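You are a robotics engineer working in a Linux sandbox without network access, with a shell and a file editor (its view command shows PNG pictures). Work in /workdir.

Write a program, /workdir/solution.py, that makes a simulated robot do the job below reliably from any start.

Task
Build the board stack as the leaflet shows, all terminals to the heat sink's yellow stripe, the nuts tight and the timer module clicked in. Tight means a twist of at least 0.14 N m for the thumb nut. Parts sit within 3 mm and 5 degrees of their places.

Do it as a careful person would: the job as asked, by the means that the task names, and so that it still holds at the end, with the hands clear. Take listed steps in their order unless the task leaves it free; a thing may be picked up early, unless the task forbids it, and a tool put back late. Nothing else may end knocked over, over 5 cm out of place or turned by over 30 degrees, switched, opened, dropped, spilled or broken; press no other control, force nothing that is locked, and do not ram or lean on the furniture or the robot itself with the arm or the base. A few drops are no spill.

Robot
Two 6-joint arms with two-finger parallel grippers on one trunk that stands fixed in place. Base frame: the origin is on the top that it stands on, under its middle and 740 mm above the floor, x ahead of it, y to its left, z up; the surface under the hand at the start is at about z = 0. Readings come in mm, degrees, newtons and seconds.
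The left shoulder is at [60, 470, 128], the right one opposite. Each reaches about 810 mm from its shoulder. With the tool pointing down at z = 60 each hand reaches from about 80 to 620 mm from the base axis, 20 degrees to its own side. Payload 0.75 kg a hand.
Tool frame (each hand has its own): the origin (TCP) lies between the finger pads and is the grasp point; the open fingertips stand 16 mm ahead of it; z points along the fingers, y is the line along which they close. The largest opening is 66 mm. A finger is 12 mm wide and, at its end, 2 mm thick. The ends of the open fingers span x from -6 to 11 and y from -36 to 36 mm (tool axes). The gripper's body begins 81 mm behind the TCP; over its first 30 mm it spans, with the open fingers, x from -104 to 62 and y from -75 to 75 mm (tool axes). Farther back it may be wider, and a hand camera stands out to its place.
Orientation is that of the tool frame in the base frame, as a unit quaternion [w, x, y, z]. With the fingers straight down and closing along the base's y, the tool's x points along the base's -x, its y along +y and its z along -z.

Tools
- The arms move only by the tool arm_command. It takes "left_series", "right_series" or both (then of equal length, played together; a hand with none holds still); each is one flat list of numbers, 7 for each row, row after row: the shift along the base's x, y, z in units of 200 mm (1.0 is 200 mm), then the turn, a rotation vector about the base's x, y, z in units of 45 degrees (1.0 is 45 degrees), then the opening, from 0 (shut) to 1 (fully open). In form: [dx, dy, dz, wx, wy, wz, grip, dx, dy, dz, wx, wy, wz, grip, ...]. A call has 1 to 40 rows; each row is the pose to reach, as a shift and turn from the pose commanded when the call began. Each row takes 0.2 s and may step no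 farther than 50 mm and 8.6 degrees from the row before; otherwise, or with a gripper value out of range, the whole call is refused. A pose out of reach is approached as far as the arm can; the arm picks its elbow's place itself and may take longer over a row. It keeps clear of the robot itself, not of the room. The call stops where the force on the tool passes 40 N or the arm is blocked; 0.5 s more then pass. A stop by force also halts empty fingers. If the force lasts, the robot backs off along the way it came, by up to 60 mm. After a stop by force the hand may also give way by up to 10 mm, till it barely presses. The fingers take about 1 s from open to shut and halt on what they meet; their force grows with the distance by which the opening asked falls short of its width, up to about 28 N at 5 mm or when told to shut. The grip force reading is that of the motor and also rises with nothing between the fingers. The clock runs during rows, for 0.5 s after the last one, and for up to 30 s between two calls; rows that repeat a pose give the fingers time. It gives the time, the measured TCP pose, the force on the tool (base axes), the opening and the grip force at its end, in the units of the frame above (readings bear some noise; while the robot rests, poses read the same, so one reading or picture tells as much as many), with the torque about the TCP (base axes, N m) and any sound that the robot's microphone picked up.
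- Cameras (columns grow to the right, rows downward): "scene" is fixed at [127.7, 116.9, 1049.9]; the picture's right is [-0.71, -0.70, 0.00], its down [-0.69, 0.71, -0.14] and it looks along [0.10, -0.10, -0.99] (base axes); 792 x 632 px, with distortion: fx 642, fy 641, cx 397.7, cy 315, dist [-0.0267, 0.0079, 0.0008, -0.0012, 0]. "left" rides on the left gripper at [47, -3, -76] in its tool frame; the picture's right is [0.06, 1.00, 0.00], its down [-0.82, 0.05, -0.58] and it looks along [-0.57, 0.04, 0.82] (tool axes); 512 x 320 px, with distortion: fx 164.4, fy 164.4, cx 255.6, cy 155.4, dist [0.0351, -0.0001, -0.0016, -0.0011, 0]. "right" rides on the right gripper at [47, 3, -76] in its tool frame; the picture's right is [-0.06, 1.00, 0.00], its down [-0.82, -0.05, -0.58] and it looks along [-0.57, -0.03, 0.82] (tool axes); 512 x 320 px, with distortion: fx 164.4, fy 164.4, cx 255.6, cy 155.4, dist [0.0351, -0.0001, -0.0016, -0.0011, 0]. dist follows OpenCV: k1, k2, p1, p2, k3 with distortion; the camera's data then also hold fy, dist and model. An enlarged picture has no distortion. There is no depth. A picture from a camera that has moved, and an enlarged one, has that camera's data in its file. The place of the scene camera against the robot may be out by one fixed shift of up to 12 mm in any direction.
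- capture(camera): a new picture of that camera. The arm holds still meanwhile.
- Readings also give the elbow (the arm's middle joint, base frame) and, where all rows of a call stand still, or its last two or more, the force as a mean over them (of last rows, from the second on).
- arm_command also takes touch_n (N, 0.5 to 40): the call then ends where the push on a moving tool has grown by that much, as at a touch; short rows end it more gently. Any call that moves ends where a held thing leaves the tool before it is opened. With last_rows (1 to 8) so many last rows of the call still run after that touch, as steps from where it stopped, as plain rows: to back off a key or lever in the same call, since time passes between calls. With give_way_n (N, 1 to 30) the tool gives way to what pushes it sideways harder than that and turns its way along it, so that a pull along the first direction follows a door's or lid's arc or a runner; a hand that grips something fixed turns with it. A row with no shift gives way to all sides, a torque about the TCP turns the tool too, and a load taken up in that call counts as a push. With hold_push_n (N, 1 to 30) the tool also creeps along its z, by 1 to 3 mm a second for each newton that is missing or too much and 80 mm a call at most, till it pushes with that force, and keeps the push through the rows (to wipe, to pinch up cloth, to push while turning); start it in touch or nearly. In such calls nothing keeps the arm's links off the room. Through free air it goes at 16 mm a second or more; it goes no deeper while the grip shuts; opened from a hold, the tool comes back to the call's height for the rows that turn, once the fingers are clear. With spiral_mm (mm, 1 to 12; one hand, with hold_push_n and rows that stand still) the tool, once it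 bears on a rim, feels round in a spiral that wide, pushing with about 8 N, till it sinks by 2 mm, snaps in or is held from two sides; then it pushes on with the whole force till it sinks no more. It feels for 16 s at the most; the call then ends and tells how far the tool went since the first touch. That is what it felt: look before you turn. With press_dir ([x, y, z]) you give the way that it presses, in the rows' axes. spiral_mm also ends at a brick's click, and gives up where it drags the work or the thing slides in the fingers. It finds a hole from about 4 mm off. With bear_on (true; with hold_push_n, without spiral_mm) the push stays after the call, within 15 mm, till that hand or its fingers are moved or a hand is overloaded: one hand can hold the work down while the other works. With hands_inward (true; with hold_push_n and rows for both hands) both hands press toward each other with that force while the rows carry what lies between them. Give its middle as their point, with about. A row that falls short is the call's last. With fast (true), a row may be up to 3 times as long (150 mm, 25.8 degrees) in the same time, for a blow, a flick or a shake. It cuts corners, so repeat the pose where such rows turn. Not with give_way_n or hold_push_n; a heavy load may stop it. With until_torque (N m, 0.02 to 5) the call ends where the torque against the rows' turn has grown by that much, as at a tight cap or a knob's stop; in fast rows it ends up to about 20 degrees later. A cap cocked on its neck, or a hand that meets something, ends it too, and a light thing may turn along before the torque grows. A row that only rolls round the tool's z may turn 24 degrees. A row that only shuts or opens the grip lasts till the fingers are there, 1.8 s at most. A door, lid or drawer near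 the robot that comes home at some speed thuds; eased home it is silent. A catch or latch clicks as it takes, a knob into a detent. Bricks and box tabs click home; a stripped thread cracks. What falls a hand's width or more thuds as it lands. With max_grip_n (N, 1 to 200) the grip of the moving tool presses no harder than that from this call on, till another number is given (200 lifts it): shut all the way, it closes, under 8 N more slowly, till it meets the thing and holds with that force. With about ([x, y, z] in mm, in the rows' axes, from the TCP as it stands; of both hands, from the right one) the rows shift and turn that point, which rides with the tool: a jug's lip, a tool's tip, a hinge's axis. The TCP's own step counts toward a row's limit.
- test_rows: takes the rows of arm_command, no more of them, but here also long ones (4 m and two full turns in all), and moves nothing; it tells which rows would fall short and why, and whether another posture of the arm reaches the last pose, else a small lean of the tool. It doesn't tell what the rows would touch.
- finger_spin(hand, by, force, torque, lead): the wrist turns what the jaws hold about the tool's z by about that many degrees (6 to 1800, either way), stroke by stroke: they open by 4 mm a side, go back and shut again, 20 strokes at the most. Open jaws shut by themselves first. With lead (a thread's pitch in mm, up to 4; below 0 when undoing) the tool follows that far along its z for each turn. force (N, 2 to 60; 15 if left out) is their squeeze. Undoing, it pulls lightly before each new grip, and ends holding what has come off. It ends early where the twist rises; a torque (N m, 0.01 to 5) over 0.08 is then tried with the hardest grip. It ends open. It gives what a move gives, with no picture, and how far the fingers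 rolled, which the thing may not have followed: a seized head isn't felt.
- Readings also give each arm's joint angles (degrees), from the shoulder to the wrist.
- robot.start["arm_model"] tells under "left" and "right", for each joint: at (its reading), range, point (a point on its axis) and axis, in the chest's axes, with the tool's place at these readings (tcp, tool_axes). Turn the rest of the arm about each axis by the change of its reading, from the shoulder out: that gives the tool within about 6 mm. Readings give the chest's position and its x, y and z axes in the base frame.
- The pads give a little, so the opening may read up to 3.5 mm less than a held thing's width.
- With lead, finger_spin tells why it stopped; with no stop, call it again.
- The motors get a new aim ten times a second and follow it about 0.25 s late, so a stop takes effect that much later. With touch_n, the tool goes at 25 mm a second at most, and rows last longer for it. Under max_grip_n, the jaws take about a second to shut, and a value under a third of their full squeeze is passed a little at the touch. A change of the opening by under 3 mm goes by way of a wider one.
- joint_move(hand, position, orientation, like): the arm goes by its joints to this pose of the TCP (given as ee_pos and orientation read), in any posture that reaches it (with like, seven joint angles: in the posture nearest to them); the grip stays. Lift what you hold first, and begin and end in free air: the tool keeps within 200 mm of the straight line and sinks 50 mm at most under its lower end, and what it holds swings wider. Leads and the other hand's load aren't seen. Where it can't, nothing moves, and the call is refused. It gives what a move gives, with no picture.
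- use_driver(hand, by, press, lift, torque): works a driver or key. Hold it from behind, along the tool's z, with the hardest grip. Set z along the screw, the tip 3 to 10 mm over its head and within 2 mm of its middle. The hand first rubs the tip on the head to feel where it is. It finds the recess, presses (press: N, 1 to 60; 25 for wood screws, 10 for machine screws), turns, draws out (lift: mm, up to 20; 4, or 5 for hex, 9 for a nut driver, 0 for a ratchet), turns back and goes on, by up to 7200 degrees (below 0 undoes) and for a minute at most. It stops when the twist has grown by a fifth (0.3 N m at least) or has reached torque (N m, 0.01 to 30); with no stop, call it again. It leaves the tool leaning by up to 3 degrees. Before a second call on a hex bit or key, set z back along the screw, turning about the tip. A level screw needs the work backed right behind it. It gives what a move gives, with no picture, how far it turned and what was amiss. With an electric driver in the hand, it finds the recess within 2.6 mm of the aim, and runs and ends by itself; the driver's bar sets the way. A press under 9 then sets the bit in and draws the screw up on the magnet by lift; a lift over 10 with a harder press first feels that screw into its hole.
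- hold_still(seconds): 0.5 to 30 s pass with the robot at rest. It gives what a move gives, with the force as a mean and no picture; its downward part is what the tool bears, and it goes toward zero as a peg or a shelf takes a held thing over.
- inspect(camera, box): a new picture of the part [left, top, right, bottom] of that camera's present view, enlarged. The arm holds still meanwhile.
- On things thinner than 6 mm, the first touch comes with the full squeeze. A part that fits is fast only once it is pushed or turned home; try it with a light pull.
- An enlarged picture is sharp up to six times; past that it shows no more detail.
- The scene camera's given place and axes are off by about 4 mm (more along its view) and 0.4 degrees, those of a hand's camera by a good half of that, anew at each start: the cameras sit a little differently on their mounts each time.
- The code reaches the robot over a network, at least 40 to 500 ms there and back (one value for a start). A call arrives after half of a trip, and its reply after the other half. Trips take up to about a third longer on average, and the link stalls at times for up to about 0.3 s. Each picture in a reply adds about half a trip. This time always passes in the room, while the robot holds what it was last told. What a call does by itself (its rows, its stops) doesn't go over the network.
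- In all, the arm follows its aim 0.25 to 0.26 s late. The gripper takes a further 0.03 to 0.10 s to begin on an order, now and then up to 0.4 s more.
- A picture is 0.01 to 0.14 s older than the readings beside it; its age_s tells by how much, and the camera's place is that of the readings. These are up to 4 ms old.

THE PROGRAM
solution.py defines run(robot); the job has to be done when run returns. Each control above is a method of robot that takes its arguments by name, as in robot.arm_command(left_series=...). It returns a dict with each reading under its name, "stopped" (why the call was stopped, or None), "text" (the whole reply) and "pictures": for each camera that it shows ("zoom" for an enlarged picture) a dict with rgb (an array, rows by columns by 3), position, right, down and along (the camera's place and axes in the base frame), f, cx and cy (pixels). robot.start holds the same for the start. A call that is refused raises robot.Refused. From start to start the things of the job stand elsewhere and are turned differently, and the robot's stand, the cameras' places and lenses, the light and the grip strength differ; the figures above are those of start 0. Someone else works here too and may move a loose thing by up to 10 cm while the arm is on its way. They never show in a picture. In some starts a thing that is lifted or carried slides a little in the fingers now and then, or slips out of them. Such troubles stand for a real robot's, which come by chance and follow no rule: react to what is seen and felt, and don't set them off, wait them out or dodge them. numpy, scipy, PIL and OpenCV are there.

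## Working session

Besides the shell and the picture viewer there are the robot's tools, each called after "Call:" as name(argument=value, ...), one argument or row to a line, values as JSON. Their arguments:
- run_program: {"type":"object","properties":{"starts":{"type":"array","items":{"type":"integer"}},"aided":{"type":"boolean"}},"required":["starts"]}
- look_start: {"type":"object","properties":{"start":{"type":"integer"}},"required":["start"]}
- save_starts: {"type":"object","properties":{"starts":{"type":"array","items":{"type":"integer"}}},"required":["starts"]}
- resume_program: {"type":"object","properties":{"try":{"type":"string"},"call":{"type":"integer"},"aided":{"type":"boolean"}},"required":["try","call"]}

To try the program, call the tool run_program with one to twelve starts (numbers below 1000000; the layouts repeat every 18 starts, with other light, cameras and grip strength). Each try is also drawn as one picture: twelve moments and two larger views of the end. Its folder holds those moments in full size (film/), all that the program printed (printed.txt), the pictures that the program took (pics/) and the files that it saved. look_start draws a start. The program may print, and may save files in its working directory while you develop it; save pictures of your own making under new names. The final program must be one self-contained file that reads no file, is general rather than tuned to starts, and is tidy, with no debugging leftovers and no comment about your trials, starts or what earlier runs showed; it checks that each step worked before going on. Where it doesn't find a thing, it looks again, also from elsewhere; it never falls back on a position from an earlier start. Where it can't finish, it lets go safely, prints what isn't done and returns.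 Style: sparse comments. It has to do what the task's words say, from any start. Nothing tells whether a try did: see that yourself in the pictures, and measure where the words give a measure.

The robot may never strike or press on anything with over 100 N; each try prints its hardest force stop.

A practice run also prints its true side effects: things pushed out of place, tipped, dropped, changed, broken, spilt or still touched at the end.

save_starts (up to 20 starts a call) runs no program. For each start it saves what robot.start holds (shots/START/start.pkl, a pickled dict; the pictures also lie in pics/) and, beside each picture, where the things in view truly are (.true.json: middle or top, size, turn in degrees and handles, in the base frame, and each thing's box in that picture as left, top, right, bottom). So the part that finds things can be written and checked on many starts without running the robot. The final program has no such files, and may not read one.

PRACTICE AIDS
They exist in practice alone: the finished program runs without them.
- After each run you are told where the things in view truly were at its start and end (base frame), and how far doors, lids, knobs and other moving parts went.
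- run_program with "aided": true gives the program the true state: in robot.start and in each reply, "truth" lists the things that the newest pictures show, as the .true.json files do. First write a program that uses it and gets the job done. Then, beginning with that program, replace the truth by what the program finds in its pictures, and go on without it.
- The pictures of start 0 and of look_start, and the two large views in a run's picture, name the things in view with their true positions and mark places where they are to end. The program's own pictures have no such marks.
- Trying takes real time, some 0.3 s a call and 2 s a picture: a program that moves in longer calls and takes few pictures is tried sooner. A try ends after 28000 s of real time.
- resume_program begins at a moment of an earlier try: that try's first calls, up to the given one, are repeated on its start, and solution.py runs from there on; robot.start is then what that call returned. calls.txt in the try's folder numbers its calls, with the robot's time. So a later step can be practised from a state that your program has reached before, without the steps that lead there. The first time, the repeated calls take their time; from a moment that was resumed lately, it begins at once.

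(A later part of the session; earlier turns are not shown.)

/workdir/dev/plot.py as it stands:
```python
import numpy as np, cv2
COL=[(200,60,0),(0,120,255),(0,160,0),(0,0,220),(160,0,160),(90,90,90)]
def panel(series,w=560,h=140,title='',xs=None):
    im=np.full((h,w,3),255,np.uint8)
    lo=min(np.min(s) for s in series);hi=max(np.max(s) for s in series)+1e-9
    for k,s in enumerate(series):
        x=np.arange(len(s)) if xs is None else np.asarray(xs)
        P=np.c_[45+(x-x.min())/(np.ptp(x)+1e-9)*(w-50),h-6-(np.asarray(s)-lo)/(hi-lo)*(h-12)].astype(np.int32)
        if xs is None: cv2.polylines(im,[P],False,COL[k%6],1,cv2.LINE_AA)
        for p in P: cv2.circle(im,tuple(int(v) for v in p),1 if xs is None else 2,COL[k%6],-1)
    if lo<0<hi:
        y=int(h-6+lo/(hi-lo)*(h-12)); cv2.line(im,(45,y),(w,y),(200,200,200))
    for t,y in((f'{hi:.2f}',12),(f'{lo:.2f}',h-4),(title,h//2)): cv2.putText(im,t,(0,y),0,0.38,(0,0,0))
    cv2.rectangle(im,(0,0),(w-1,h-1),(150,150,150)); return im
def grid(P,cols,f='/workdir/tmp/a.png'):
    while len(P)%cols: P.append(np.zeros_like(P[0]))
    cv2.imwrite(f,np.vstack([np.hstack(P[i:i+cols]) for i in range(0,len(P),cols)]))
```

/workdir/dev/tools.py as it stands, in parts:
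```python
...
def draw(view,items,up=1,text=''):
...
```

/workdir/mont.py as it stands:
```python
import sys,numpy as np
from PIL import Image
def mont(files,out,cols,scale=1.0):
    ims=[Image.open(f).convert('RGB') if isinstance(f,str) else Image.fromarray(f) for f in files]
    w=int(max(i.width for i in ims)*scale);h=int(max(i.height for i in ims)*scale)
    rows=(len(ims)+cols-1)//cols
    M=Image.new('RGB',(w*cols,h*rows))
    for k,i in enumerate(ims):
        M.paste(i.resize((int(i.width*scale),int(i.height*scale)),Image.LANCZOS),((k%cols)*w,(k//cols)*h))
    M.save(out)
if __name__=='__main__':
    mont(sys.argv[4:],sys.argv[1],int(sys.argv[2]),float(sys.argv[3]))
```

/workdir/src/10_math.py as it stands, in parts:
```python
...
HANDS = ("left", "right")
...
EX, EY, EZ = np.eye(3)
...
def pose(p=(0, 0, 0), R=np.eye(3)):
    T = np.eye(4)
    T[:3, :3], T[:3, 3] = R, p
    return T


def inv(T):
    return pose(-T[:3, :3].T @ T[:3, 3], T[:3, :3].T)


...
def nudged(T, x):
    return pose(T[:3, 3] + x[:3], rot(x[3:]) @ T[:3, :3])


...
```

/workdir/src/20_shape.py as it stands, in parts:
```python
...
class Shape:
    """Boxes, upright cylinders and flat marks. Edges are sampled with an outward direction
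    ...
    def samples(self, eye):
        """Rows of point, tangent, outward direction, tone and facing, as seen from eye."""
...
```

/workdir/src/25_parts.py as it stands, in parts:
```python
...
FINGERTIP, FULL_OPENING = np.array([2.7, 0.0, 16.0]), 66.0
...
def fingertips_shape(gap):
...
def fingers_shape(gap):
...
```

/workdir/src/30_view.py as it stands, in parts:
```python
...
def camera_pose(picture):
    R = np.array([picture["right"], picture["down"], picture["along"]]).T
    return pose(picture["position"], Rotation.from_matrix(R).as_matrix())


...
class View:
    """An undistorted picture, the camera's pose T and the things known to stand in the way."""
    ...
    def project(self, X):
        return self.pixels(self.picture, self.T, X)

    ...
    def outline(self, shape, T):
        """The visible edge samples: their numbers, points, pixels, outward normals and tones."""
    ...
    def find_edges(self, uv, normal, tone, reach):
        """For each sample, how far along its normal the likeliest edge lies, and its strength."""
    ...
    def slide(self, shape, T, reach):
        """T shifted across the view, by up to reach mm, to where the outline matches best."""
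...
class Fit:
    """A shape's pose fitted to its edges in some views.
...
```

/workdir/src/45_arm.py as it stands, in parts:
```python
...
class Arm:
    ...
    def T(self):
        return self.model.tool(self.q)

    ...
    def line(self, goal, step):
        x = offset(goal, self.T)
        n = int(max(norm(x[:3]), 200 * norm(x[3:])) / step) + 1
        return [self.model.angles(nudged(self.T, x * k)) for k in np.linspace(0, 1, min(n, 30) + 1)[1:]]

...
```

Call:
run_program(
  starts=[0,1,3,5,8,14],
)

```text
start 0: the program ran to its end; ended at 57 s after 43 calls; force stops 0; side effects: none; picture: runs/007_start0/film.png
truly, at the start (base frame, mm): stacking board middle [469.0, 210.0, 9.0], turned 67.0 degrees; stacking board middle [200.0, 294.0, 18.0], turned -139.0 degrees; stacking board middle [341.0, 395.0, 23.0], turned -82.0 degrees; spacer middle [476.0, 83.0, 12.0], turned 100.0 degrees; spacer middle [402.0, -106.0, 18.0], turned -164.0 degrees; spacer middle [448.0, -39.0, 12.0], turned 73.0 degrees; spacer middle [412.0, -40.0, 12.0], turned -56.0 degrees; spacer middle [235.0, 135.0, 12.0], turned -120.0 degrees; spacer middle [297.0, -331.0, 12.0], turned 4.0 degrees; spacer middle [480.0, -120.0, 12.0], turned -28.0 degrees; spacer middle [465.0, 37.0, 12.0], turned -177.0 degrees; thumb nut middle [260.0, -68.0, 7.0], turned 131.0 degrees; thumb nut middle [223.0, -265.0, 7.0], turned 155.0 degrees; thumb nut middle [319.0, -278.0, 7.0], turned -76.0 degrees; thumb nut middle [256.0, 86.0, 7.0], turned 101.0 degrees; timer module middle [255.0, 181.0, 14.0], turned 4.0 degrees
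truly, at the end (base frame, mm): stacking board middle [469.0, 210.0, 9.0], turned 67.0 degrees; stacking board middle [200.0, 294.0, 18.0], turned -139.0 degrees; stacking board middle [341.0, 395.0, 23.0], turned -82.0 degrees; spacer middle [476.0, 83.0, 12.0], turned 100.0 degrees; spacer middle [402.0, -106.0, 18.0], turned -164.0 degrees; spacer middle [448.0, -39.0, 12.0], turned 73.0 degrees; spacer middle [412.0, -40.0, 12.0], turned -56.0 degrees; spacer middle [235.0, 135.0, 12.0], turned -120.0 degrees; spacer middle [297.0, -331.0, 12.0], turned 4.0 degrees; spacer middle [480.0, -120.0, 12.0], turned -28.0 degrees; spacer middle [465.0, 37.0, 12.0], turned -177.0 degrees; thumb nut middle [260.0, -68.0, 7.0], turned 131.0 degrees; thumb nut middle [223.0, -265.0, 7.0], turned 155.0 degrees; thumb nut middle [319.0, -278.0, 7.0], turned -76.0 degrees; thumb nut middle [256.0, 86.0, 7.0], turned 101.0 degrees; timer module middle [255.0, 181.0, 14.0], turned 4.0 degrees

start 1: the program ran to its end; ended at 50 s after 43 calls; force stops 0; side effects: none; picture: runs/007_start1/film.png
truly, at the start (base frame, mm): stacking board middle [345.0, 257.0, 21.0], turned -178.0 degrees; stacking board middle [76.0, 220.0, 17.0], turned -79.0 degrees; stacking board middle [205.0, 266.0, 23.0], turned -74.0 degrees; spacer middle [385.0, 94.0, 12.0], turned 170.0 degrees; spacer middle [375.0, -271.0, 12.0], turned -124.0 degrees; spacer middle [300.0, -172.0, 18.0], turned -144.0 degrees; spacer middle [84.0, -272.0, 12.0], turned 125.0 degrees; spacer middle [386.0, -20.0, 12.0], turned -61.0 degrees; spacer middle [348.0, -115.0, 12.0], turned 159.0 degrees; spacer middle [80.0, -20.0, 12.0], turned -71.0 degrees; spacer middle [420.0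, -209.0, 12.0], turned -56.0 degrees; thumb nut middle [115.0, -223.0, 7.0], turned 24.0 degrees; thumb nut middle [340.0, -41.0, 7.0], turned -38.0 degrees; thumb nut middle [399.0, -152.0, 7.0], turned 44.0 degrees; thumb nut middle [384.0, -90.0, 7.0], turned 118.0 degrees; timer module middle [141.0, 34.0, 14.0], turned -162.0 degrees
truly, at the end (base frame, mm): stacking board middle [345.0, 257.0, 21.0], turned -178.0 degrees; stacking board middle [76.0, 220.0, 17.0], turned -79.0 degrees; stacking board middle [205.0, 266.0, 23.0], turned -74.0 degrees; spacer middle [385.0, 94.0, 12.0], turned 170.0 degrees; spacer middle [375.0, -271.0, 12.0], turned -124.0 degrees; spacer middle [300.0, -172.0, 18.0], turned -144.0 degrees; spacer middle [84.0, -272.0, 12.0], turned 125.0 degrees; spacer middle [386.0, -20.0, 12.0], turned -61.0 degrees; spacer middle [348.0, -115.0, 12.0], turned 159.0 degrees; spacer middle [80.0, -20.0, 12.0], turned -71.0 degrees; spacer middle [420.0, -209.0, 12.0], turned -56.0 degrees; thumb nut middle [115.0, -223.0, 7.0], turned 24.0 degrees; thumb nut middle [340.0, -41.0, 7.0], turned -38.0 degrees; thumb nut middle [399.0, -152.0, 7.0], turned 44.0 degrees; thumb nut middle [384.0, -90.0, 7.0], turned 118.0 degrees; timer module middle [141.0, 34.0, 14.0], turned -162.0 degrees

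start 3: the program ran to its end; ended at 51 s after 43 calls; force stops 0; side effects: none; picture: runs/007_start3/film.png
truly, at the start (base frame, mm): stacking board middle [242.0, 296.0, 21.0], turned -161.0 degrees; stacking board middle [21.0, 256.0, 18.0], turned 169.0 degrees; stacking board middle [35.0, 126.0, 9.0], turned -9.0 degrees; spacer middle [106.0, 45.0, 12.0], turned -77.0 degrees; spacer middle [272.0, -306.0, 18.0], turned -128.0 degrees; spacer middle [-75.0, -162.0, 12.0], turned -9.0 degrees; spacer middle [330.0, -408.0, 12.0], turned 95.0 degrees; spacer middle [472.0, -217.0, 12.0], turned -177.0 degrees; spacer middle [319.0, -47.0, 12.0], turned -15.0 degrees; spacer middle [419.0, -284.0, 12.0], turned 180.0 degrees; spacer middle [371.0, -324.0, 12.0], turned -176.0 degrees; thumb nut middle [17.0, -201.0, 7.0], turned -57.0 degrees; thumb nut middle [345.0, -164.0, 7.0], turned -106.0 degrees; thumb nut middle [234.0, -153.0, 7.0], turned 92.0 degrees; thumb nut middle [131.0, -128.0, 7.0], turned -123.0 degrees; timer module middle [313.0, 16.0, 14.0], turned 121.0 degrees
truly, at the end (base frame, mm): stacking board middle [242.0, 296.0, 21.0], turned -161.0 degrees; stacking board middle [21.0, 256.0, 18.0], turned 169.0 degrees; stacking board middle [35.0, 126.0, 9.0], turned -9.0 degrees; spacer middle [106.0, 45.0, 12.0], turned -77.0 degrees; spacer middle [272.0, -306.0, 18.0], turned -128.0 degrees; spacer middle [-75.0, -162.0, 12.0], turned -9.0 degrees; spacer middle [330.0, -408.0, 12.0], turned 95.0 degrees; spacer middle [472.0, -217.0, 12.0], turned -177.0 degrees; spacer middle [319.0, -47.0, 12.0], turned -15.0 degrees; spacer middle [419.0, -284.0, 12.0], turned 180.0 degrees; spacer middle [371.0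, -324.0, 12.0], turned -176.0 degrees; thumb nut middle [17.0, -201.0, 7.0], turned -57.0 degrees; thumb nut middle [345.0, -164.0, 7.0], turned -106.0 degrees; thumb nut middle [234.0, -153.0, 7.0], turned 92.0 degrees; thumb nut middle [131.0, -128.0, 7.0], turned -123.0 degrees; timer module middle [313.0, 16.0, 14.0], turned 121.0 degrees

start 5: the program ran to its end; ended at 66 s after 43 calls; force stops 0; side effects: none; picture: runs/007_start5/film.png
truly, at the start (base frame, mm): stacking board middle [382.0, 298.0, 19.0], turned 4.0 degrees; stacking board middle [82.0, 279.0, 18.0], turned 174.0 degrees; stacking board middle [252.0, 265.0, 23.0], turned -104.0 degrees; spacer middle [147.0, -358.0, 12.0], turned -112.0 degrees; spacer middle [269.0, -103.0, 6.0], turned 1.0 degrees; spacer middle [413.0, -72.0, 12.0], turned -35.0 degrees; spacer middle [113.0, -142.0, 12.0], turned -137.0 degrees; spacer middle [393.0, 11.0, 12.0], turned -5.0 degrees; spacer middle [402.0, 163.0, 12.0], turned 164.0 degrees; spacer middle [420.0, 109.0, 12.0], turned 104.0 degrees; spacer middle [272.0, -175.0, 18.0], turned -130.0 degrees; thumb nut middle [462.0, -224.0, 7.0], turned 121.0 degrees; thumb nut middle [198.0, -164.0, 7.0], turned 109.0 degrees; thumb nut middle [180.0, -241.0, 7.0], turned -38.0 degrees; thumb nut middle [187.0, -89.0, 7.0], turned -28.0 degrees; timer module middle [341.0, -340.0, 14.0], turned 118.0 degrees
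truly, at the end (base frame, mm): stacking board middle [382.0, 298.0, 19.0], turned 4.0 degrees; stacking board middle [82.0, 279.0, 18.0], turned 174.0 degrees; stacking board middle [252.0, 265.0, 23.0], turned -104.0 degrees; spacer middle [147.0, -358.0, 12.0], turned -112.0 degrees; spacer middle [269.0, -103.0, 6.0], turned 1.0 degrees; spacer middle [413.0, -72.0, 12.0], turned -35.0 degrees; spacer middle [113.0, -142.0, 12.0], turned -137.0 degrees; spacer middle [393.0, 11.0, 12.0], turned -5.0 degrees; spacer middle [402.0, 163.0, 12.0], turned 164.0 degrees; spacer middle [420.0, 109.0, 12.0], turned 104.0 degrees; spacer middle [272.0, -175.0, 18.0], turned -130.0 degrees; thumb nut middle [462.0, -224.0, 7.0], turned 121.0 degrees; thumb nut middle [198.0, -164.0, 7.0], turned 109.0 degrees; thumb nut middle [180.0, -241.0, 7.0], turned -38.0 degrees; thumb nut middle [187.0, -89.0, 7.0], turned -28.0 degrees; timer module middle [341.0, -340.0, 14.0], turned 118.0 degrees

start 8: the program ran to its end; ended at 68 s after 43 calls; force stops 0; side effects: none; picture: runs/007_start8/film.png
truly, at the start (base frame, mm): stacking board middle [430.0, 252.0, 16.0], turned 30.0 degrees; stacking board middle [155.0, 310.0, 21.0], turned 109.0 degrees; stacking board middle [263.0, 260.0, 23.0], turned -92.0 degrees; spacer middle [452.0, -55.0, 12.0], turned -155.0 degrees; spacer middle [229.0, 50.0, 12.0], turned -25.0 degrees; spacer middle [249.0, -385.0, 18.0], turned -38.0 degrees; spacer middle [92.0, -107.0, 12.0], turned -175.0 degrees; spacer middle [320.0, -403.0, 18.0], turned -135.0 degrees; spacer middle [197.0, -18.0, 12.0], turned 111.0 degrees; spacer middle [213.0, -213.0, 12.0], turned -65.0 degrees; spacer middle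 [428.0, -23.0, 12.0], turned -158.0 degrees; thumb nut middle [184.0, -76.0, 7.0], turned 106.0 degrees; thumb nut middle [432.0, -99.0, 7.0], turned 95.0 degrees; thumb nut middle [281.0, -183.0, 7.0], turned -16.0 degrees; thumb nut middle [163.0, -372.0, 7.0], turned -6.0 degrees; timer module middle [205.0, -440.0, 14.0], turned 127.0 degrees
truly, at the end (base frame, mm): stacking board middle [430.0, 252.0, 16.0], turned 30.0 degrees; stacking board middle [155.0, 310.0, 21.0], turned 109.0 degrees; stacking board middle [263.0, 260.0, 23.0], turned -92.0 degrees; spacer middle [452.0, -55.0, 12.0], turned -155.0 degrees; spacer middle [229.0, 50.0, 12.0], turned -25.0 degrees; spacer middle [249.0, -385.0, 18.0], turned -38.0 degrees; spacer middle [92.0, -107.0, 12.0], turned -175.0 degrees; spacer middle [320.0, -403.0, 18.0], turned -135.0 degrees; spacer middle [197.0, -18.0, 12.0], turned 111.0 degrees; spacer middle [213.0, -213.0, 12.0], turned -65.0 degrees; spacer middle [428.0, -23.0, 12.0], turned -158.0 degrees; thumb nut middle [184.0, -76.0, 7.0], turned 106.0 degrees; thumb nut middle [432.0, -99.0, 7.0], turned 95.0 degrees; thumb nut middle [281.0, -183.0, 7.0], turned -16.0 degrees; thumb nut middle [163.0, -372.0, 7.0], turned -6.0 degrees; timer module middle [205.0, -440.0, 14.0], turned 127.0 degrees

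start 14: the program ran to its end; ended at 55 s after 43 calls; force stops 0; side effects: none; picture: runs/007_start14/film.png
truly, at the start (base frame, mm): stacking board middle [331.0, 346.0, 21.0], turned -30.0 degrees; stacking board middle [30.0, 287.0, 18.0], turned -32.0 degrees; stacking board middle [195.0, 320.0, 23.0], turned -94.0 degrees; spacer middle [298.0, -74.0, 18.0], turned 72.0 degrees; spacer middle [108.0, -60.0, 12.0], turned 157.0 degrees; spacer middle [80.0, 28.0, 12.0], turned 142.0 degrees; spacer middle [377.0, -85.0, 12.0], turned 146.0 degrees; spacer middle [397.0, -135.0, 12.0], turned -158.0 degrees; spacer middle [138.0, -249.0, 12.0], turned 55.0 degrees; spacer middle [253.0, -126.0, 18.0], turned 62.0 degrees; spacer middle [328.0, -111.0, 18.0], turned 48.0 degrees; thumb nut middle [260.0, 224.0, 7.0], turned -52.0 degrees; thumb nut middle [160.0, -307.0, 7.0], turned 149.0 degrees; thumb nut middle [107.0, -156.0, 7.0], turned 70.0 degrees; thumb nut middle [380.0, 1.0, 7.0], turned -21.0 degrees; timer module middle [164.0, 93.0, 14.0], turned -176.0 degrees
truly, at the end (base frame, mm): stacking board middle [331.0, 346.0, 21.0], turned -30.0 degrees; stacking board middle [30.0, 287.0, 18.0], turned -32.0 degrees; stacking board middle [195.0, 320.0, 23.0], turned -94.0 degrees; spacer middle [298.0, -74.0, 18.0], turned 72.0 degrees; spacer middle [108.0, -60.0, 12.0], turned 157.0 degrees; spacer middle [80.0, 28.0, 12.0], turned 142.0 degrees; spacer middle [377.0, -85.0, 12.0], turned 146.0 degrees; spacer middle [397.0, -135.0, 12.0], turned -158.0 degrees; spacer middle [138.0, -249.0, 12.0], turned 55.0 degrees; spacer middle [253.0, -126.0, 18.0], turned 62.0 degrees; spacer middle [328.0, -111.0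, 18.0], turned 48.0 degrees; thumb nut middle [260.0, 224.0, 7.0], turned -52.0 degrees; thumb nut middle [160.0, -307.0, 7.0], turned 149.0 degrees; thumb nut middle [107.0, -156.0, 7.0], turned 70.0 degrees; thumb nut middle [380.0, 1.0, 7.0], turned -21.0 degrees; timer module middle [164.0, 93.0, 14.0], turned -176.0 degrees
```

```bash
cd /workdir; ls runs; for d in runs/007*; do echo $d; cat $d/say.txt | cut -c1-200; done | head -90
```

```text
003_start2
004_start2
005_start2
005_start20
006_start2
007_start0
007_start1
007_start14
007_start3
007_start5
007_start8
runs/007_start0
   0.0 c1 fingers left True [ 1.33 -1.89 -0.16]
   3.2 c2   move right [ 305. -418.  210.] [-0.64 -0.88 10.1   0.93 -1.17 -0.18]
   4.8 c3   move left [366. 165. 225.] [-1.18  0.63  3.44 -0.48 -0.25  0.37]
   6.0 c5 sink 0.95 361 off [-5.89 -1.9   4.96 -1.13  1.34  0.76] res [-0.01 -0.   -0.    0.   -0.   -0.  ]
  10.0 c6   move left [287.  87. 168.] [ 0.27  0.01 -1.52  1.32  1.31 -0.12]
  11.2 c8 sink 0.95 281 off [-2.78 -0.01 -3.01 -0.22  0.51 -0.05] res [ 0.01 -0.01  0.07  0.    0.    0.02]
  15.4 c9   move left [380. 151. 191.] [-0.03  0.87 -0.3   0.8   0.41  0.28]
  16.7 c11 sink 0.92 299 off [ 0.04 -0.44 -0.41 -0.14  0.02 -0.  ] res [-0.04 -0.04  0.19  0.06 -0.02  0.  ]
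  19.1 c12   move left [348. 324. 263.] [-3.33 -0.26  5.76 -0.51 -0.32 -0.08]
  20.3 c14 sink 0.99 328 off [-0.58  0.45 -1.23  0.02 -0.14  0.13] res [ 0.11 -0.28  0.46  0.05  0.02 -0.02]
  20.3 c15 fingers right True [-1.91  0.29  2.27]
  22.9 c16   move left [305. 418. 210.] [-0.21  0.74  7.56 -0.4  -0.63 -0.16]
  25.5 c17   move right [338. -31. 226.] [-2.09  0.12 -5.15 -0.33  0.38  0.16]
  26.7 c19 sink 0.95 322 off [ -9.51 -10.92  -7.37  -2.25   1.57   3.61] res [-0.09 -0.11 -0.13  0.04 -0.03 -0.01]
  31.2 c20   move right [268.  35. 169.] [ 0.3   2.9  -0.64 -0.91  0.52 -0.  ]
  32.4 c22 sink 0.96 259 off [-0.95 -2.78 -3.49 -1.15  0.76 -0.23] res [ 0.01 -0.02  0.05  0.01  0.   -0.  ]
  36.6 c23   move right [341. -30. 193.] [ 0.14 -1.41 -3.25 -0.76  0.56 -0.18]
  37.9 c25 sink 0.95 314 off [-0.18 -0.12 -0.17 -0.04  0.04  0.02] res [-0.01 -0.01  0.01  0.02 -0.02 -0.01]
  40.1 c26   move right [ 344. -150.  264.] [ 3.03 -0.49  5.8   0.28 -0.06 -0.3 ]
  41.3 c28 sink 0.96 318 off [ 0.1   0.54 -0.34 -0.01  0.08  0.06] res [-0.09 -0.14  0.11  0.    0.01 -0.  ]
  41.3 c28 left [-0.76 -0.01  0.12  1.75 -0.07 -0.09] [ 3.42 -2.74 -0.54 -0.06 -0.11 -0.2 ] [ 0.15  0.51  1.42  0.07 -0.11 -0.02]
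  43.1 c29   move left [305. 418. 210.] [1.18 0.82 0.01 0.19 0.45 0.15]
  48.1 c35 right [-0.23 -0.06 -0.15 -0.74 -2.72  2.31] [-13.62  -2.    -1.46   0.32   0.26  -0.06] [ 0.36  1.03 -0.18  0.11 -0.24  0.57]
  50.6 c36   move right [ 305. -418.  210.] [-1.91 -2.74  8.1   0.61 -0.64 -0.11]
runs/007_start1
   0.0 c1 fingers left True [0.23 2.27 0.58]
   3.1 c2   move right [ 305. -418.  210.] [-0.62 -3.1   7.8   1.11 -0.69  0.17]
   4.7 c3   move left [258. 109. 226.] [-1.01 -1.21  7.26 -0.25 -0.73  0.19]
   5.8 c5 sink 0.97 367 off [-2.66 -5.27  6.69 -1.98  1.43  0.91] res [-0.   -0.02  0.01  0.01 -0.   -0.  ]
   9.7 c6   move left [176.  49. 167.] [-0.25  0.43 -2.73  1.63  1.14 -0.04]
  10.8 c8 sink 0.97 288 off [-3.94  0.16 -3.6  -0.6   0.81 -0.15] res [ 0.01 -0.04  0.08  0.01  0.    0.02]
  14.7 c9   move left [275.  85. 193.] [ 0.41 -0.82 10.55 -0.27 -0.75  0.32]
  15.8 c11 sink 0.95 323 off [ 0.21 -0.22 -0.89 -0.04 -0.04  0.04] res [-0.06  0.06  0.23  0.02  0.01 -0.03]
  17.8 c12   move left [239. 268. 265.] [-1.1   0.86  4.23 -0.22 -0.33 -0.06]
  18.9 c14 sink 0.99 329 off [-0.5  -0.63 -1.69 -0.02  0.02  0.14] res [ 0.02 -0.07  0.18  0.01 -0.01 -0.04]
  18.9 c15 fingers right False [0. 0. 0.]
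  20.9 c16   move left [304. 418. 210.] [ 1.07  0.13  1.13  0.04  0.54 -0.04]
  23.3 c17   move right [258. -42. 224.] [-1.27 -0.48  3.7   0.12  0.18 -0.1 ]
  24.4 c19 sink 0.94 355 off [-13.71   1.18   9.8    0.82   4.99  -1.29] res [-0.08 -0.06 -0.06  0.02 -0.03 -0.  ]
  28.3 c20   move right [177.  24. 166.] [ 0.48  1.08 -2.25 -1.59  0.78 -0.24]
  29.4 c22 sink 0.91 248 off [-2.23 -0.65 -5.45 -0.83  2.12  0.09] res [-0.02 -0.04  0.07  0.02 -0.   -0.04]
  33.2 c23   move right [275. -16. 192.] [ 0.99 -0.16  2.33 -0.2  -0.1  -0.34]
  34.3 c25 sink 0.94 320 off [ 0.74  0.02 -0.4  -0.01  0.13 -0.01] res [-0.4  -0.06  0.17  0.01 -0.04  0.  ]
  36.4 c26   move right [ 239. -201.  262.] [-1.84 -4.13  4.59  0.15 -0.12 -0.17]
  37.5 c28 sink 0.91 302 off [ 1.61 -1.88  0.38 -0.06  0.1  -0.18] res [ 0.05  0.31 -0.02  0.03 -0.    0.05]
  37.5 c28 left [-0.37  0.04  0.19  2.1   0.91  0.34] [-2.67 -8.34 -0.55  0.   -0.19 -0.1 ] [0.19 0.47 0.83 0.04 0.08 0.08]
  39.0 c29   move left [304. 418. 210.] [-0.7   0.74  3.08  0.06 -0.39 -0.04]
  43.5 c35 right [ 1.22  0.02  0.13 -4.49 -1.61 -0.17] [-9.6  -3.08 -3.04 -0.19 -0.28  0.33] [-1.25  1.06  3.58 -0.06 -0.07 -0.01]
  45.6 c36   move right [ 305. -418.  210.] [ 3.26 -1.99  1.06  0.29  0.09 -0.25]
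runs/007_start14
   0.0 c1 fingers left False [0. 0. 0.]
   3.1 c2   move right [ 305. -418.  210.] [ 0.38 -0.8  10.1   1.17 -1.26  0.06]
   4.5 c3   move left [251. 172. 225.] [-1.06 -0.02  4.98 -0.6  -0.62  0.06]
   5.7 c5 sink 0.97 343 off [-3.72 -0.59  8.12 -0.37  4.69  2.44] res [-0.14  0.09 -0.11 -0.03 -0.05  0.  ]
   9.8 c6   move left [171. 105. 167.] [ 0.84 -2.41  1.66  0.97  0.7   0.11]
  11.0 c8 sink 0.95 282 off [-5.22  4.91 -5.86  0.87  2.39 -0.12] res [-0.04 -0.03  0.06 -0.01 -0.01  0.06]
  15.1 c9   move left [267. 151. 192.] [1.37 0.07 1.03 0.19 0.27 0.58]
  16.3 c11 sink 0.93 314 off [ 0.63 -0.89  0.65 -0.04  0.06  0.02] res [-0.23  0.18 -0.02  0.05  0.01 -0.02]
  18.6 c12   move left [232. 331. 263.] [-1.97  0.53  6.3  -0.21 -0.56  0.07]
  19.8 c14 sink 0.99 329 off [ 0.42  0.74 -1.75  0.02 -0.09  0.27] res [ 0.09 -0.39  0.75  0.09  0.04 -0.06]
  19.8 c15 fingers right True [-0.78  2.62  1.06]
  22.3 c16   move left [304. 418. 210.] [ 2.37  1.59  2.58 -0.27  0.02  0.08]
  25.0 c17   move right [250.  17. 225.] [-0.2   0.46 -3.7  -0.44  0.04  0.01]
  26.2 c19 sink 0.91 307 off [  6.73 -13.04   0.76  -0.59   1.96   0.91] res [-0.08 -0.03 -0.04  0.01 -0.03 -0.01]
  30.4 c20   move right [166.  60. 167.] [-0.62 -0.91 -9.06 -2.6   0.63 -0.02]
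  31.5 c22 sink 0.91 244 off [-0.15 -2.48 -2.67 -0.21  0.77 -0.07] res [-0.01  0.03  0.06 -0.01  0.    0.  ]
  35.7 c23   move right [258.  22. 193.] [ 0.9   0.82  3.02 -0.53  0.35 -0.24]
  36.8 c25 sink 0.92 314 off [ 0.3  -0.28  0.14 -0.04  0.02  0.05] res [-0.14  0.04 -0.06  0.02  0.   -0.02]
  38.9 c26   move right [ 231. -142.  262.] [-0.15  1.08  8.63  0.25 -0.34 -0.32]
  40.1 c28 sink 0.95 316 off [ 0.82 -0.34 -0.17 -0.09  0.12  0.01] res [-0.11 -0.15 -0.15  0.06 -0.    0.02]
  40.1 c28 left [-1.12  0.09  0.16  3.73 -2.23  0.86] [-18.42   2.87  -3.38   0.04  -0.33  -0.3 ] [-0.21  0.32  3.56  0.21  0.08  0.25]
  41.8 c29   move left [304. 418. 210.] [-0.44  1.21  2.87 -0.09 -0.36  0.07]
  46.8 c35 right [ 0.36  0.16  0.09 -1.55 -1.37  0.77] [-18.7    7.41  -1.11   0.1   -0.11   0.09] [-0.39 -0.11  0.3  -0.05 -0.23  0.2 ]
  49.1 c36   move right [ 305. -418.  210.] [ 0.84 -0.5   3.64 -0.12  0.38 -0.28]
runs/007_start3
   0.0 c1 fingers left True [-0.66  0.36  1.37]
   2.5 c2   move right [ 305. -418.  210.] [ 0.46  0.32  6.3   0.55 -0.86 -0.05]
   4.0 c3   move left [207.  55. 226.] [-0.75 -0.4   7.94 -0.72 -0.6   0.29]
   5.0 c5 sink 0.95 347 off [11.15 17.85 -4.32  1.41 -1.24 -3.17] res [-0.02 -0.01  0.01  0.   -0.    0.01]
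   9.2 c6   move left [124.  -5. 168.] [-0.33 -1.92  2.42  1.29  0.63 -0.08]
  10.3 c8 sink 0.95 290 off [-2.87  0.66 -2.53 -0.    0.12 -0.06] res [ 0.03  0.    0.07 -0.    0.01  0.01]
  14.3 c9   move left [224.  26. 194.] [-0.37  1.17  2.17 -0.26  0.09  0.28]
  15.4 c11 sink 0.87 296 off [-0.09 -0.39 -0.24  0.02 -0.11 -0.01] res [ 0.16  0.18  0.03 -0.01  0.04  0.  ]
  17.6 c12   move left [188. 214. 264.] [-1.73  3.47  9.86 -0.85 -0.41 -0.29]
  18.7 c14 sink 0.98 327 off [ 0.89  0.01 -0.38 -0.03  0.01  0.11] res [-0.01 -0.07  0.18  0.02  0.02 -0.04]
  18.7 c15 fingers right True [-1.55  0.54 -0.48]
  21.1 c16   move left [305. 418. 210.] [ 1.25  0.5   3.38 -0.28  0.36 -0.03]
  23.3 c17   move right [206. -98. 224.] [-0.08  1.1  -1.38 -0.21 -0.07 -0.  ]
  24.4 c19 sink 0.96 364 off [-0.69 18.86  5.15  1.26  1.25 -0.24] res [-0.03 -0.04 -0.03  0.01 -0.01 -0.  ]
```

```bash
cd /workdir; cat >> dev/tools.py <<'E'
def load(d):
    LOG,VIEWS,state=pickle.load(open(f'/workdir/runs/{d}/log.pkl','rb'))
    V={}
    for m in VIEWS:
        v=View(LOG[m['call']][2]['pictures']['zoom'],m['T']);v.m=m;V[m['call']]=v
        v.blockers=[(fingers_shape(m['gap']),m['tool'],0.3)]
    return LOG,V,state
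E
cat > tmp/fg3.py <<'E'
import sys; sys.path.insert(0,'/workdir/dev')
from tools import *
ims=[]
for d,ks in(('007_start1',(1,15,35)),('007_start14',(1,32,42))):
    LOG,V,st=load(d);print(list(V))
    for k in ks:
        v=V[k];v.blockers=[];sh=fingertips_shape(v.m['gap']);T=v.m['tool']
        f=Fit([v],sh,T,(4,4,3,.02,.02,.02),2,v.slide(sh,T,7),T[:3,:3]);ims.append(draw(v,[(sh,f.T)],1,f'{f.share:.2f} {v.m["gap"]}'))
mont(ims,'/workdir/tmp/a.png',3)
E
python3 tmp/fg3.py
```

```text
[1, 5, 8, 11, 14, 15, 19, 22, 25, 28, 32, 35, 39, 42]
[1, 5, 8, 11, 14, 15, 19, 22, 25, 28, 32, 35, 39, 42]
```

View /workdir/tmp/a.png

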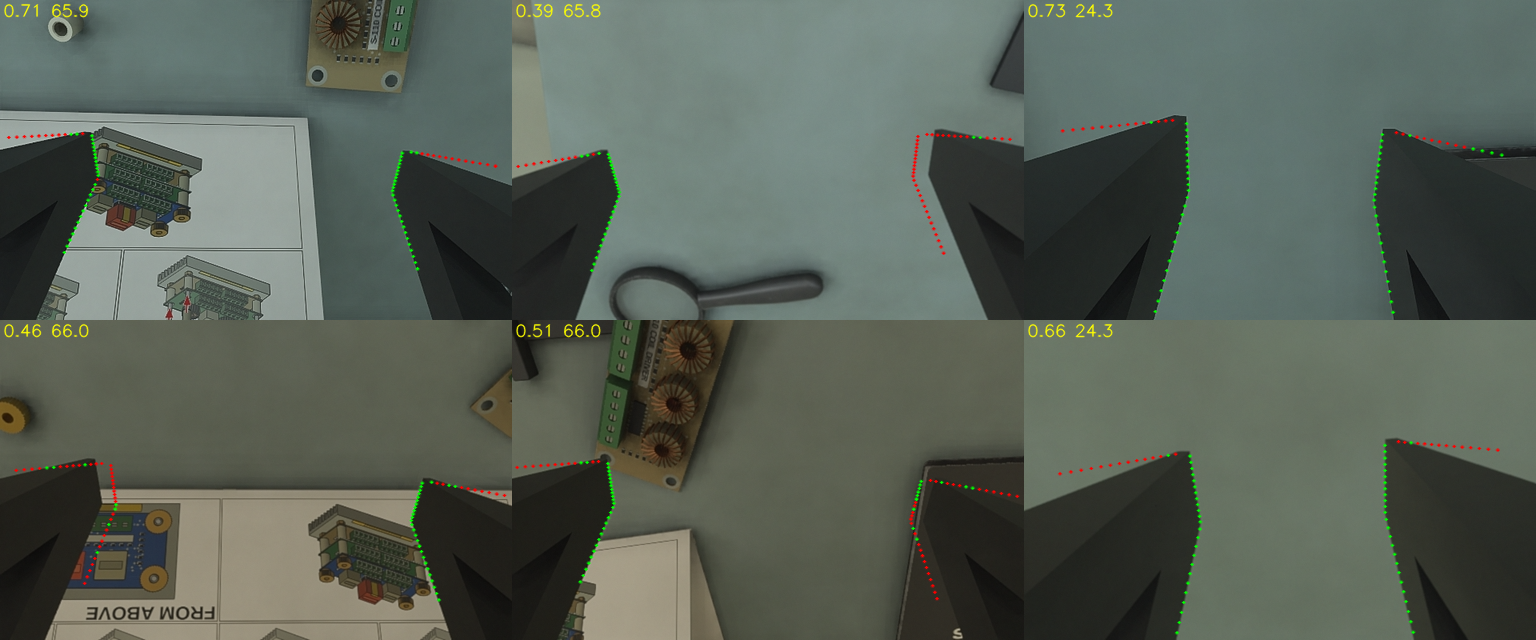

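```bash
cd /workdir; cat > tmp/fg4.py <<'E'
import sys; sys.path.insert(0,'/workdir/dev')
from tools import *
from scipy.optimize import least_squares
def shp(gap,P):
    w,t,ox,oy,ix,iy,dg=P
    s = Shape()
    for side in (-1, 1):
        tip = FINGERTIP + side * (gap+dg) / 2 * EY
        near, far, inward = tip + w * EX, tip - w * EX, -side * EY
        s.line(far, near, inward, 12, -1)
        s.line(near + side * t * EY, near + (ox, side * oy, -20), EZ, 14, -1)
        s.line(far, far + (ix, side * iy, -20), inward, 14, -1)
    return s
P=np.array([5.05,1.3,2.5,9.9,-6.8,2.1,0]);G=[]
for d in sorted(glob.glob('/workdir/runs/007*')):
    LOG,V,st=load(d.split('/')[-1])
    for h,ks in enumerate(((1,32,35),(15,39,42))):
        vs=[V[k] for k in ks]
        from base import q2R
        r=LOG[0][2];M=inv(pose(r[HANDS[h]+'_ee_pos'],q2R(r[HANDS[h]+'_orientation'])))@camera_pose(r['pictures'][HANDS[h]])
        for v in vs: v.blockers=[];v.T=M
        sh=shp(vs[2].m['gap'],P);f=Fit([vs[2]],sh,pose(),(4,4,4,.02,.02,.02),2,vs[2].slide(sh,pose(),7))
        G.append([vs,f.T[:3,3],(nudged(pose(),st['arms'][h][0][12:])@st['arms'][h][2])[:3,3]-M[:3,3]])
for reach in(25,15,8,4,3):
    D=[]
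    for i,(vs,t,_) in enumerate(G):
        for v in vs:
            idx,X,uv,n,tn=v.outline(shp(v.m['gap'],P),pose(t));m,s=v.find_edges(uv,n,tn,reach);k=s>0.08
            D.append((i,v,idx[k],(uv+m[:,None]*n)[k],n[k]))
    def res(x):
        return np.concatenate([((v.project(shp(v.m['gap'],x[:7]).samples(0)[idx,:3]+x[7+3*i:10+3*i])-uv)*n).sum(1) for i,v,idx,uv,n in D]+[x[7:]*.05])
    r=least_squares(res,np.r_[P,np.ravel([g[1] for g in G])],loss='cauchy',f_scale=reach/5,max_nfev=8);P=r.x[:7]
    for i,g in enumerate(G): g[1]=r.x[7+3*i:10+3*i]
    print(P,np.median(abs(r.fun)))
for vs,t,c in G:
    o=[]
    for v in vs:
        sh=shp(v.m['gap'],P);f=max((Fit([v],sh,pose(),(4,4,4,.02,.02,.02),2,v.slide(sh,pose(z*v.T[:3,2]),7)) for z in(-4,0,4)),key=lambda f:f.share);o+=[round(f.share,2),f.T[:3,3]-t]
    print(-t,'axis says',c,*o)
print(np.mean([-g[1] for g in G],0),np.mean([g[2] for g in G],0))
E
python3 tmp/fg4.py
```

```text
[ 4.85  2.12  3.88 11.2  -7.    1.95 -0.23] 0.32138785617569593
[ 4.87  2.23  3.99 11.07 -7.09  1.96 -0.25] 0.30974880370799335
[ 4.87  2.21  3.96 11.1  -7.15  1.98 -0.26] 0.29362631220186836
[ 4.86  2.21  3.93 11.19 -7.16  1.98 -0.27] 0.2815814368198769
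[ 4.86  2.23  3.91 11.26 -7.16  1.98 -0.27] 0.2735414517987239
[ 1.08 -1.85  0.2 ] axis says [ 1.63 -1.32  1.35] 0.99 [ 0.05 -0.01  0.03] 1.0 [ 0.07 -0.01  0.03] 0.9 [-0.19  0.02  0.34]
[-2.23  0.24  2.72] axis says [-1.27  1.9   2.29] 0.99 [-0.03 -0.02  0.07] 0.99 [-0.03 -0.02  0.06] 1.0 [ 0.36  0.04 -0.98]
[-0.13  2.28  0.87] axis says [0.31 2.86 1.34] 1.0 [-0.03 -0.02 -0.06] 0.9 [-0.02 -0.04  0.05] 0.86 [0.01 0.03 0.03]
[-2.06 -0.36  5.15] axis says [-1.16  0.97  3.63] 1.0 [-0.02 -0.03  0.07] 1.0 [-0.03 -0.02  0.11] 1.0 [ 0.38  0.02 -0.94]
[-0.85 -0.01  6.19] axis says [-0.31  0.81  3.48] 1.0 [ 0.02  0.02 -0.  ] 0.58 [-0.59 -0.44  1.47] 1.0 [ 0.07 -0.   -0.23]
[-1.08  2.57  1.49] axis says [-0.88  2.61  1.55] 1.0 [ 0.01 -0.02  0.06] 1.0 [-0.01 -0.02  0.04] 1.0 [ 0.03  0.02 -0.15]
[-1.05  0.39  1.58] axis says [ 0.17 -0.37  2.04] 0.83 [-0.09 -0.03 -0.35] 0.88 [-0.05 -0.08  0.26] 0.69 [-0.63 -0.1   1.5 ]
[-1.8   0.46 -0.34] axis says [-1.1  -0.16 -0.24] 0.82 [-0.01 -0.04 -0.25] 0.82 [-0.04 -0.05 -0.21] 0.81 [-0.29  0.01  0.32]
[-1.29  1.   -1.54] axis says [-0.37  1.63 -1.09] 1.0 [ 0.08  0.01 -0.07] 0.84 [0.04 0.03 0.14] 1.0 [-0.38  0.01  0.95]
[-4.54 -1.39  7.7 ] axis says [-3.09 -0.57  4.64] 0.45 [-1.15 -1.19  2.78] 0.39 [-1.47 -1.53  3.57] 0.89 [-0.12 -0.    0.19]
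[ 1.53  1.04 -2.89] axis says [ 2.47  1.11 -0.91] 1.0 [ 0.05 -0.02  0.06] 0.95 [-0.01 -0.03  0.02] 0.95 [ 0.13  0.03 -0.28]
[2.02 0.92 0.16] axis says [2.81 0.78 0.7 ] 1.0 [ 0.01 -0.02  0.09] 0.95 [-0.   -0.03  0.12] 1.0 [ 0.12  0.04 -0.39]
[-0.87  0.44  1.77] [-0.06  0.85  1.57]
```

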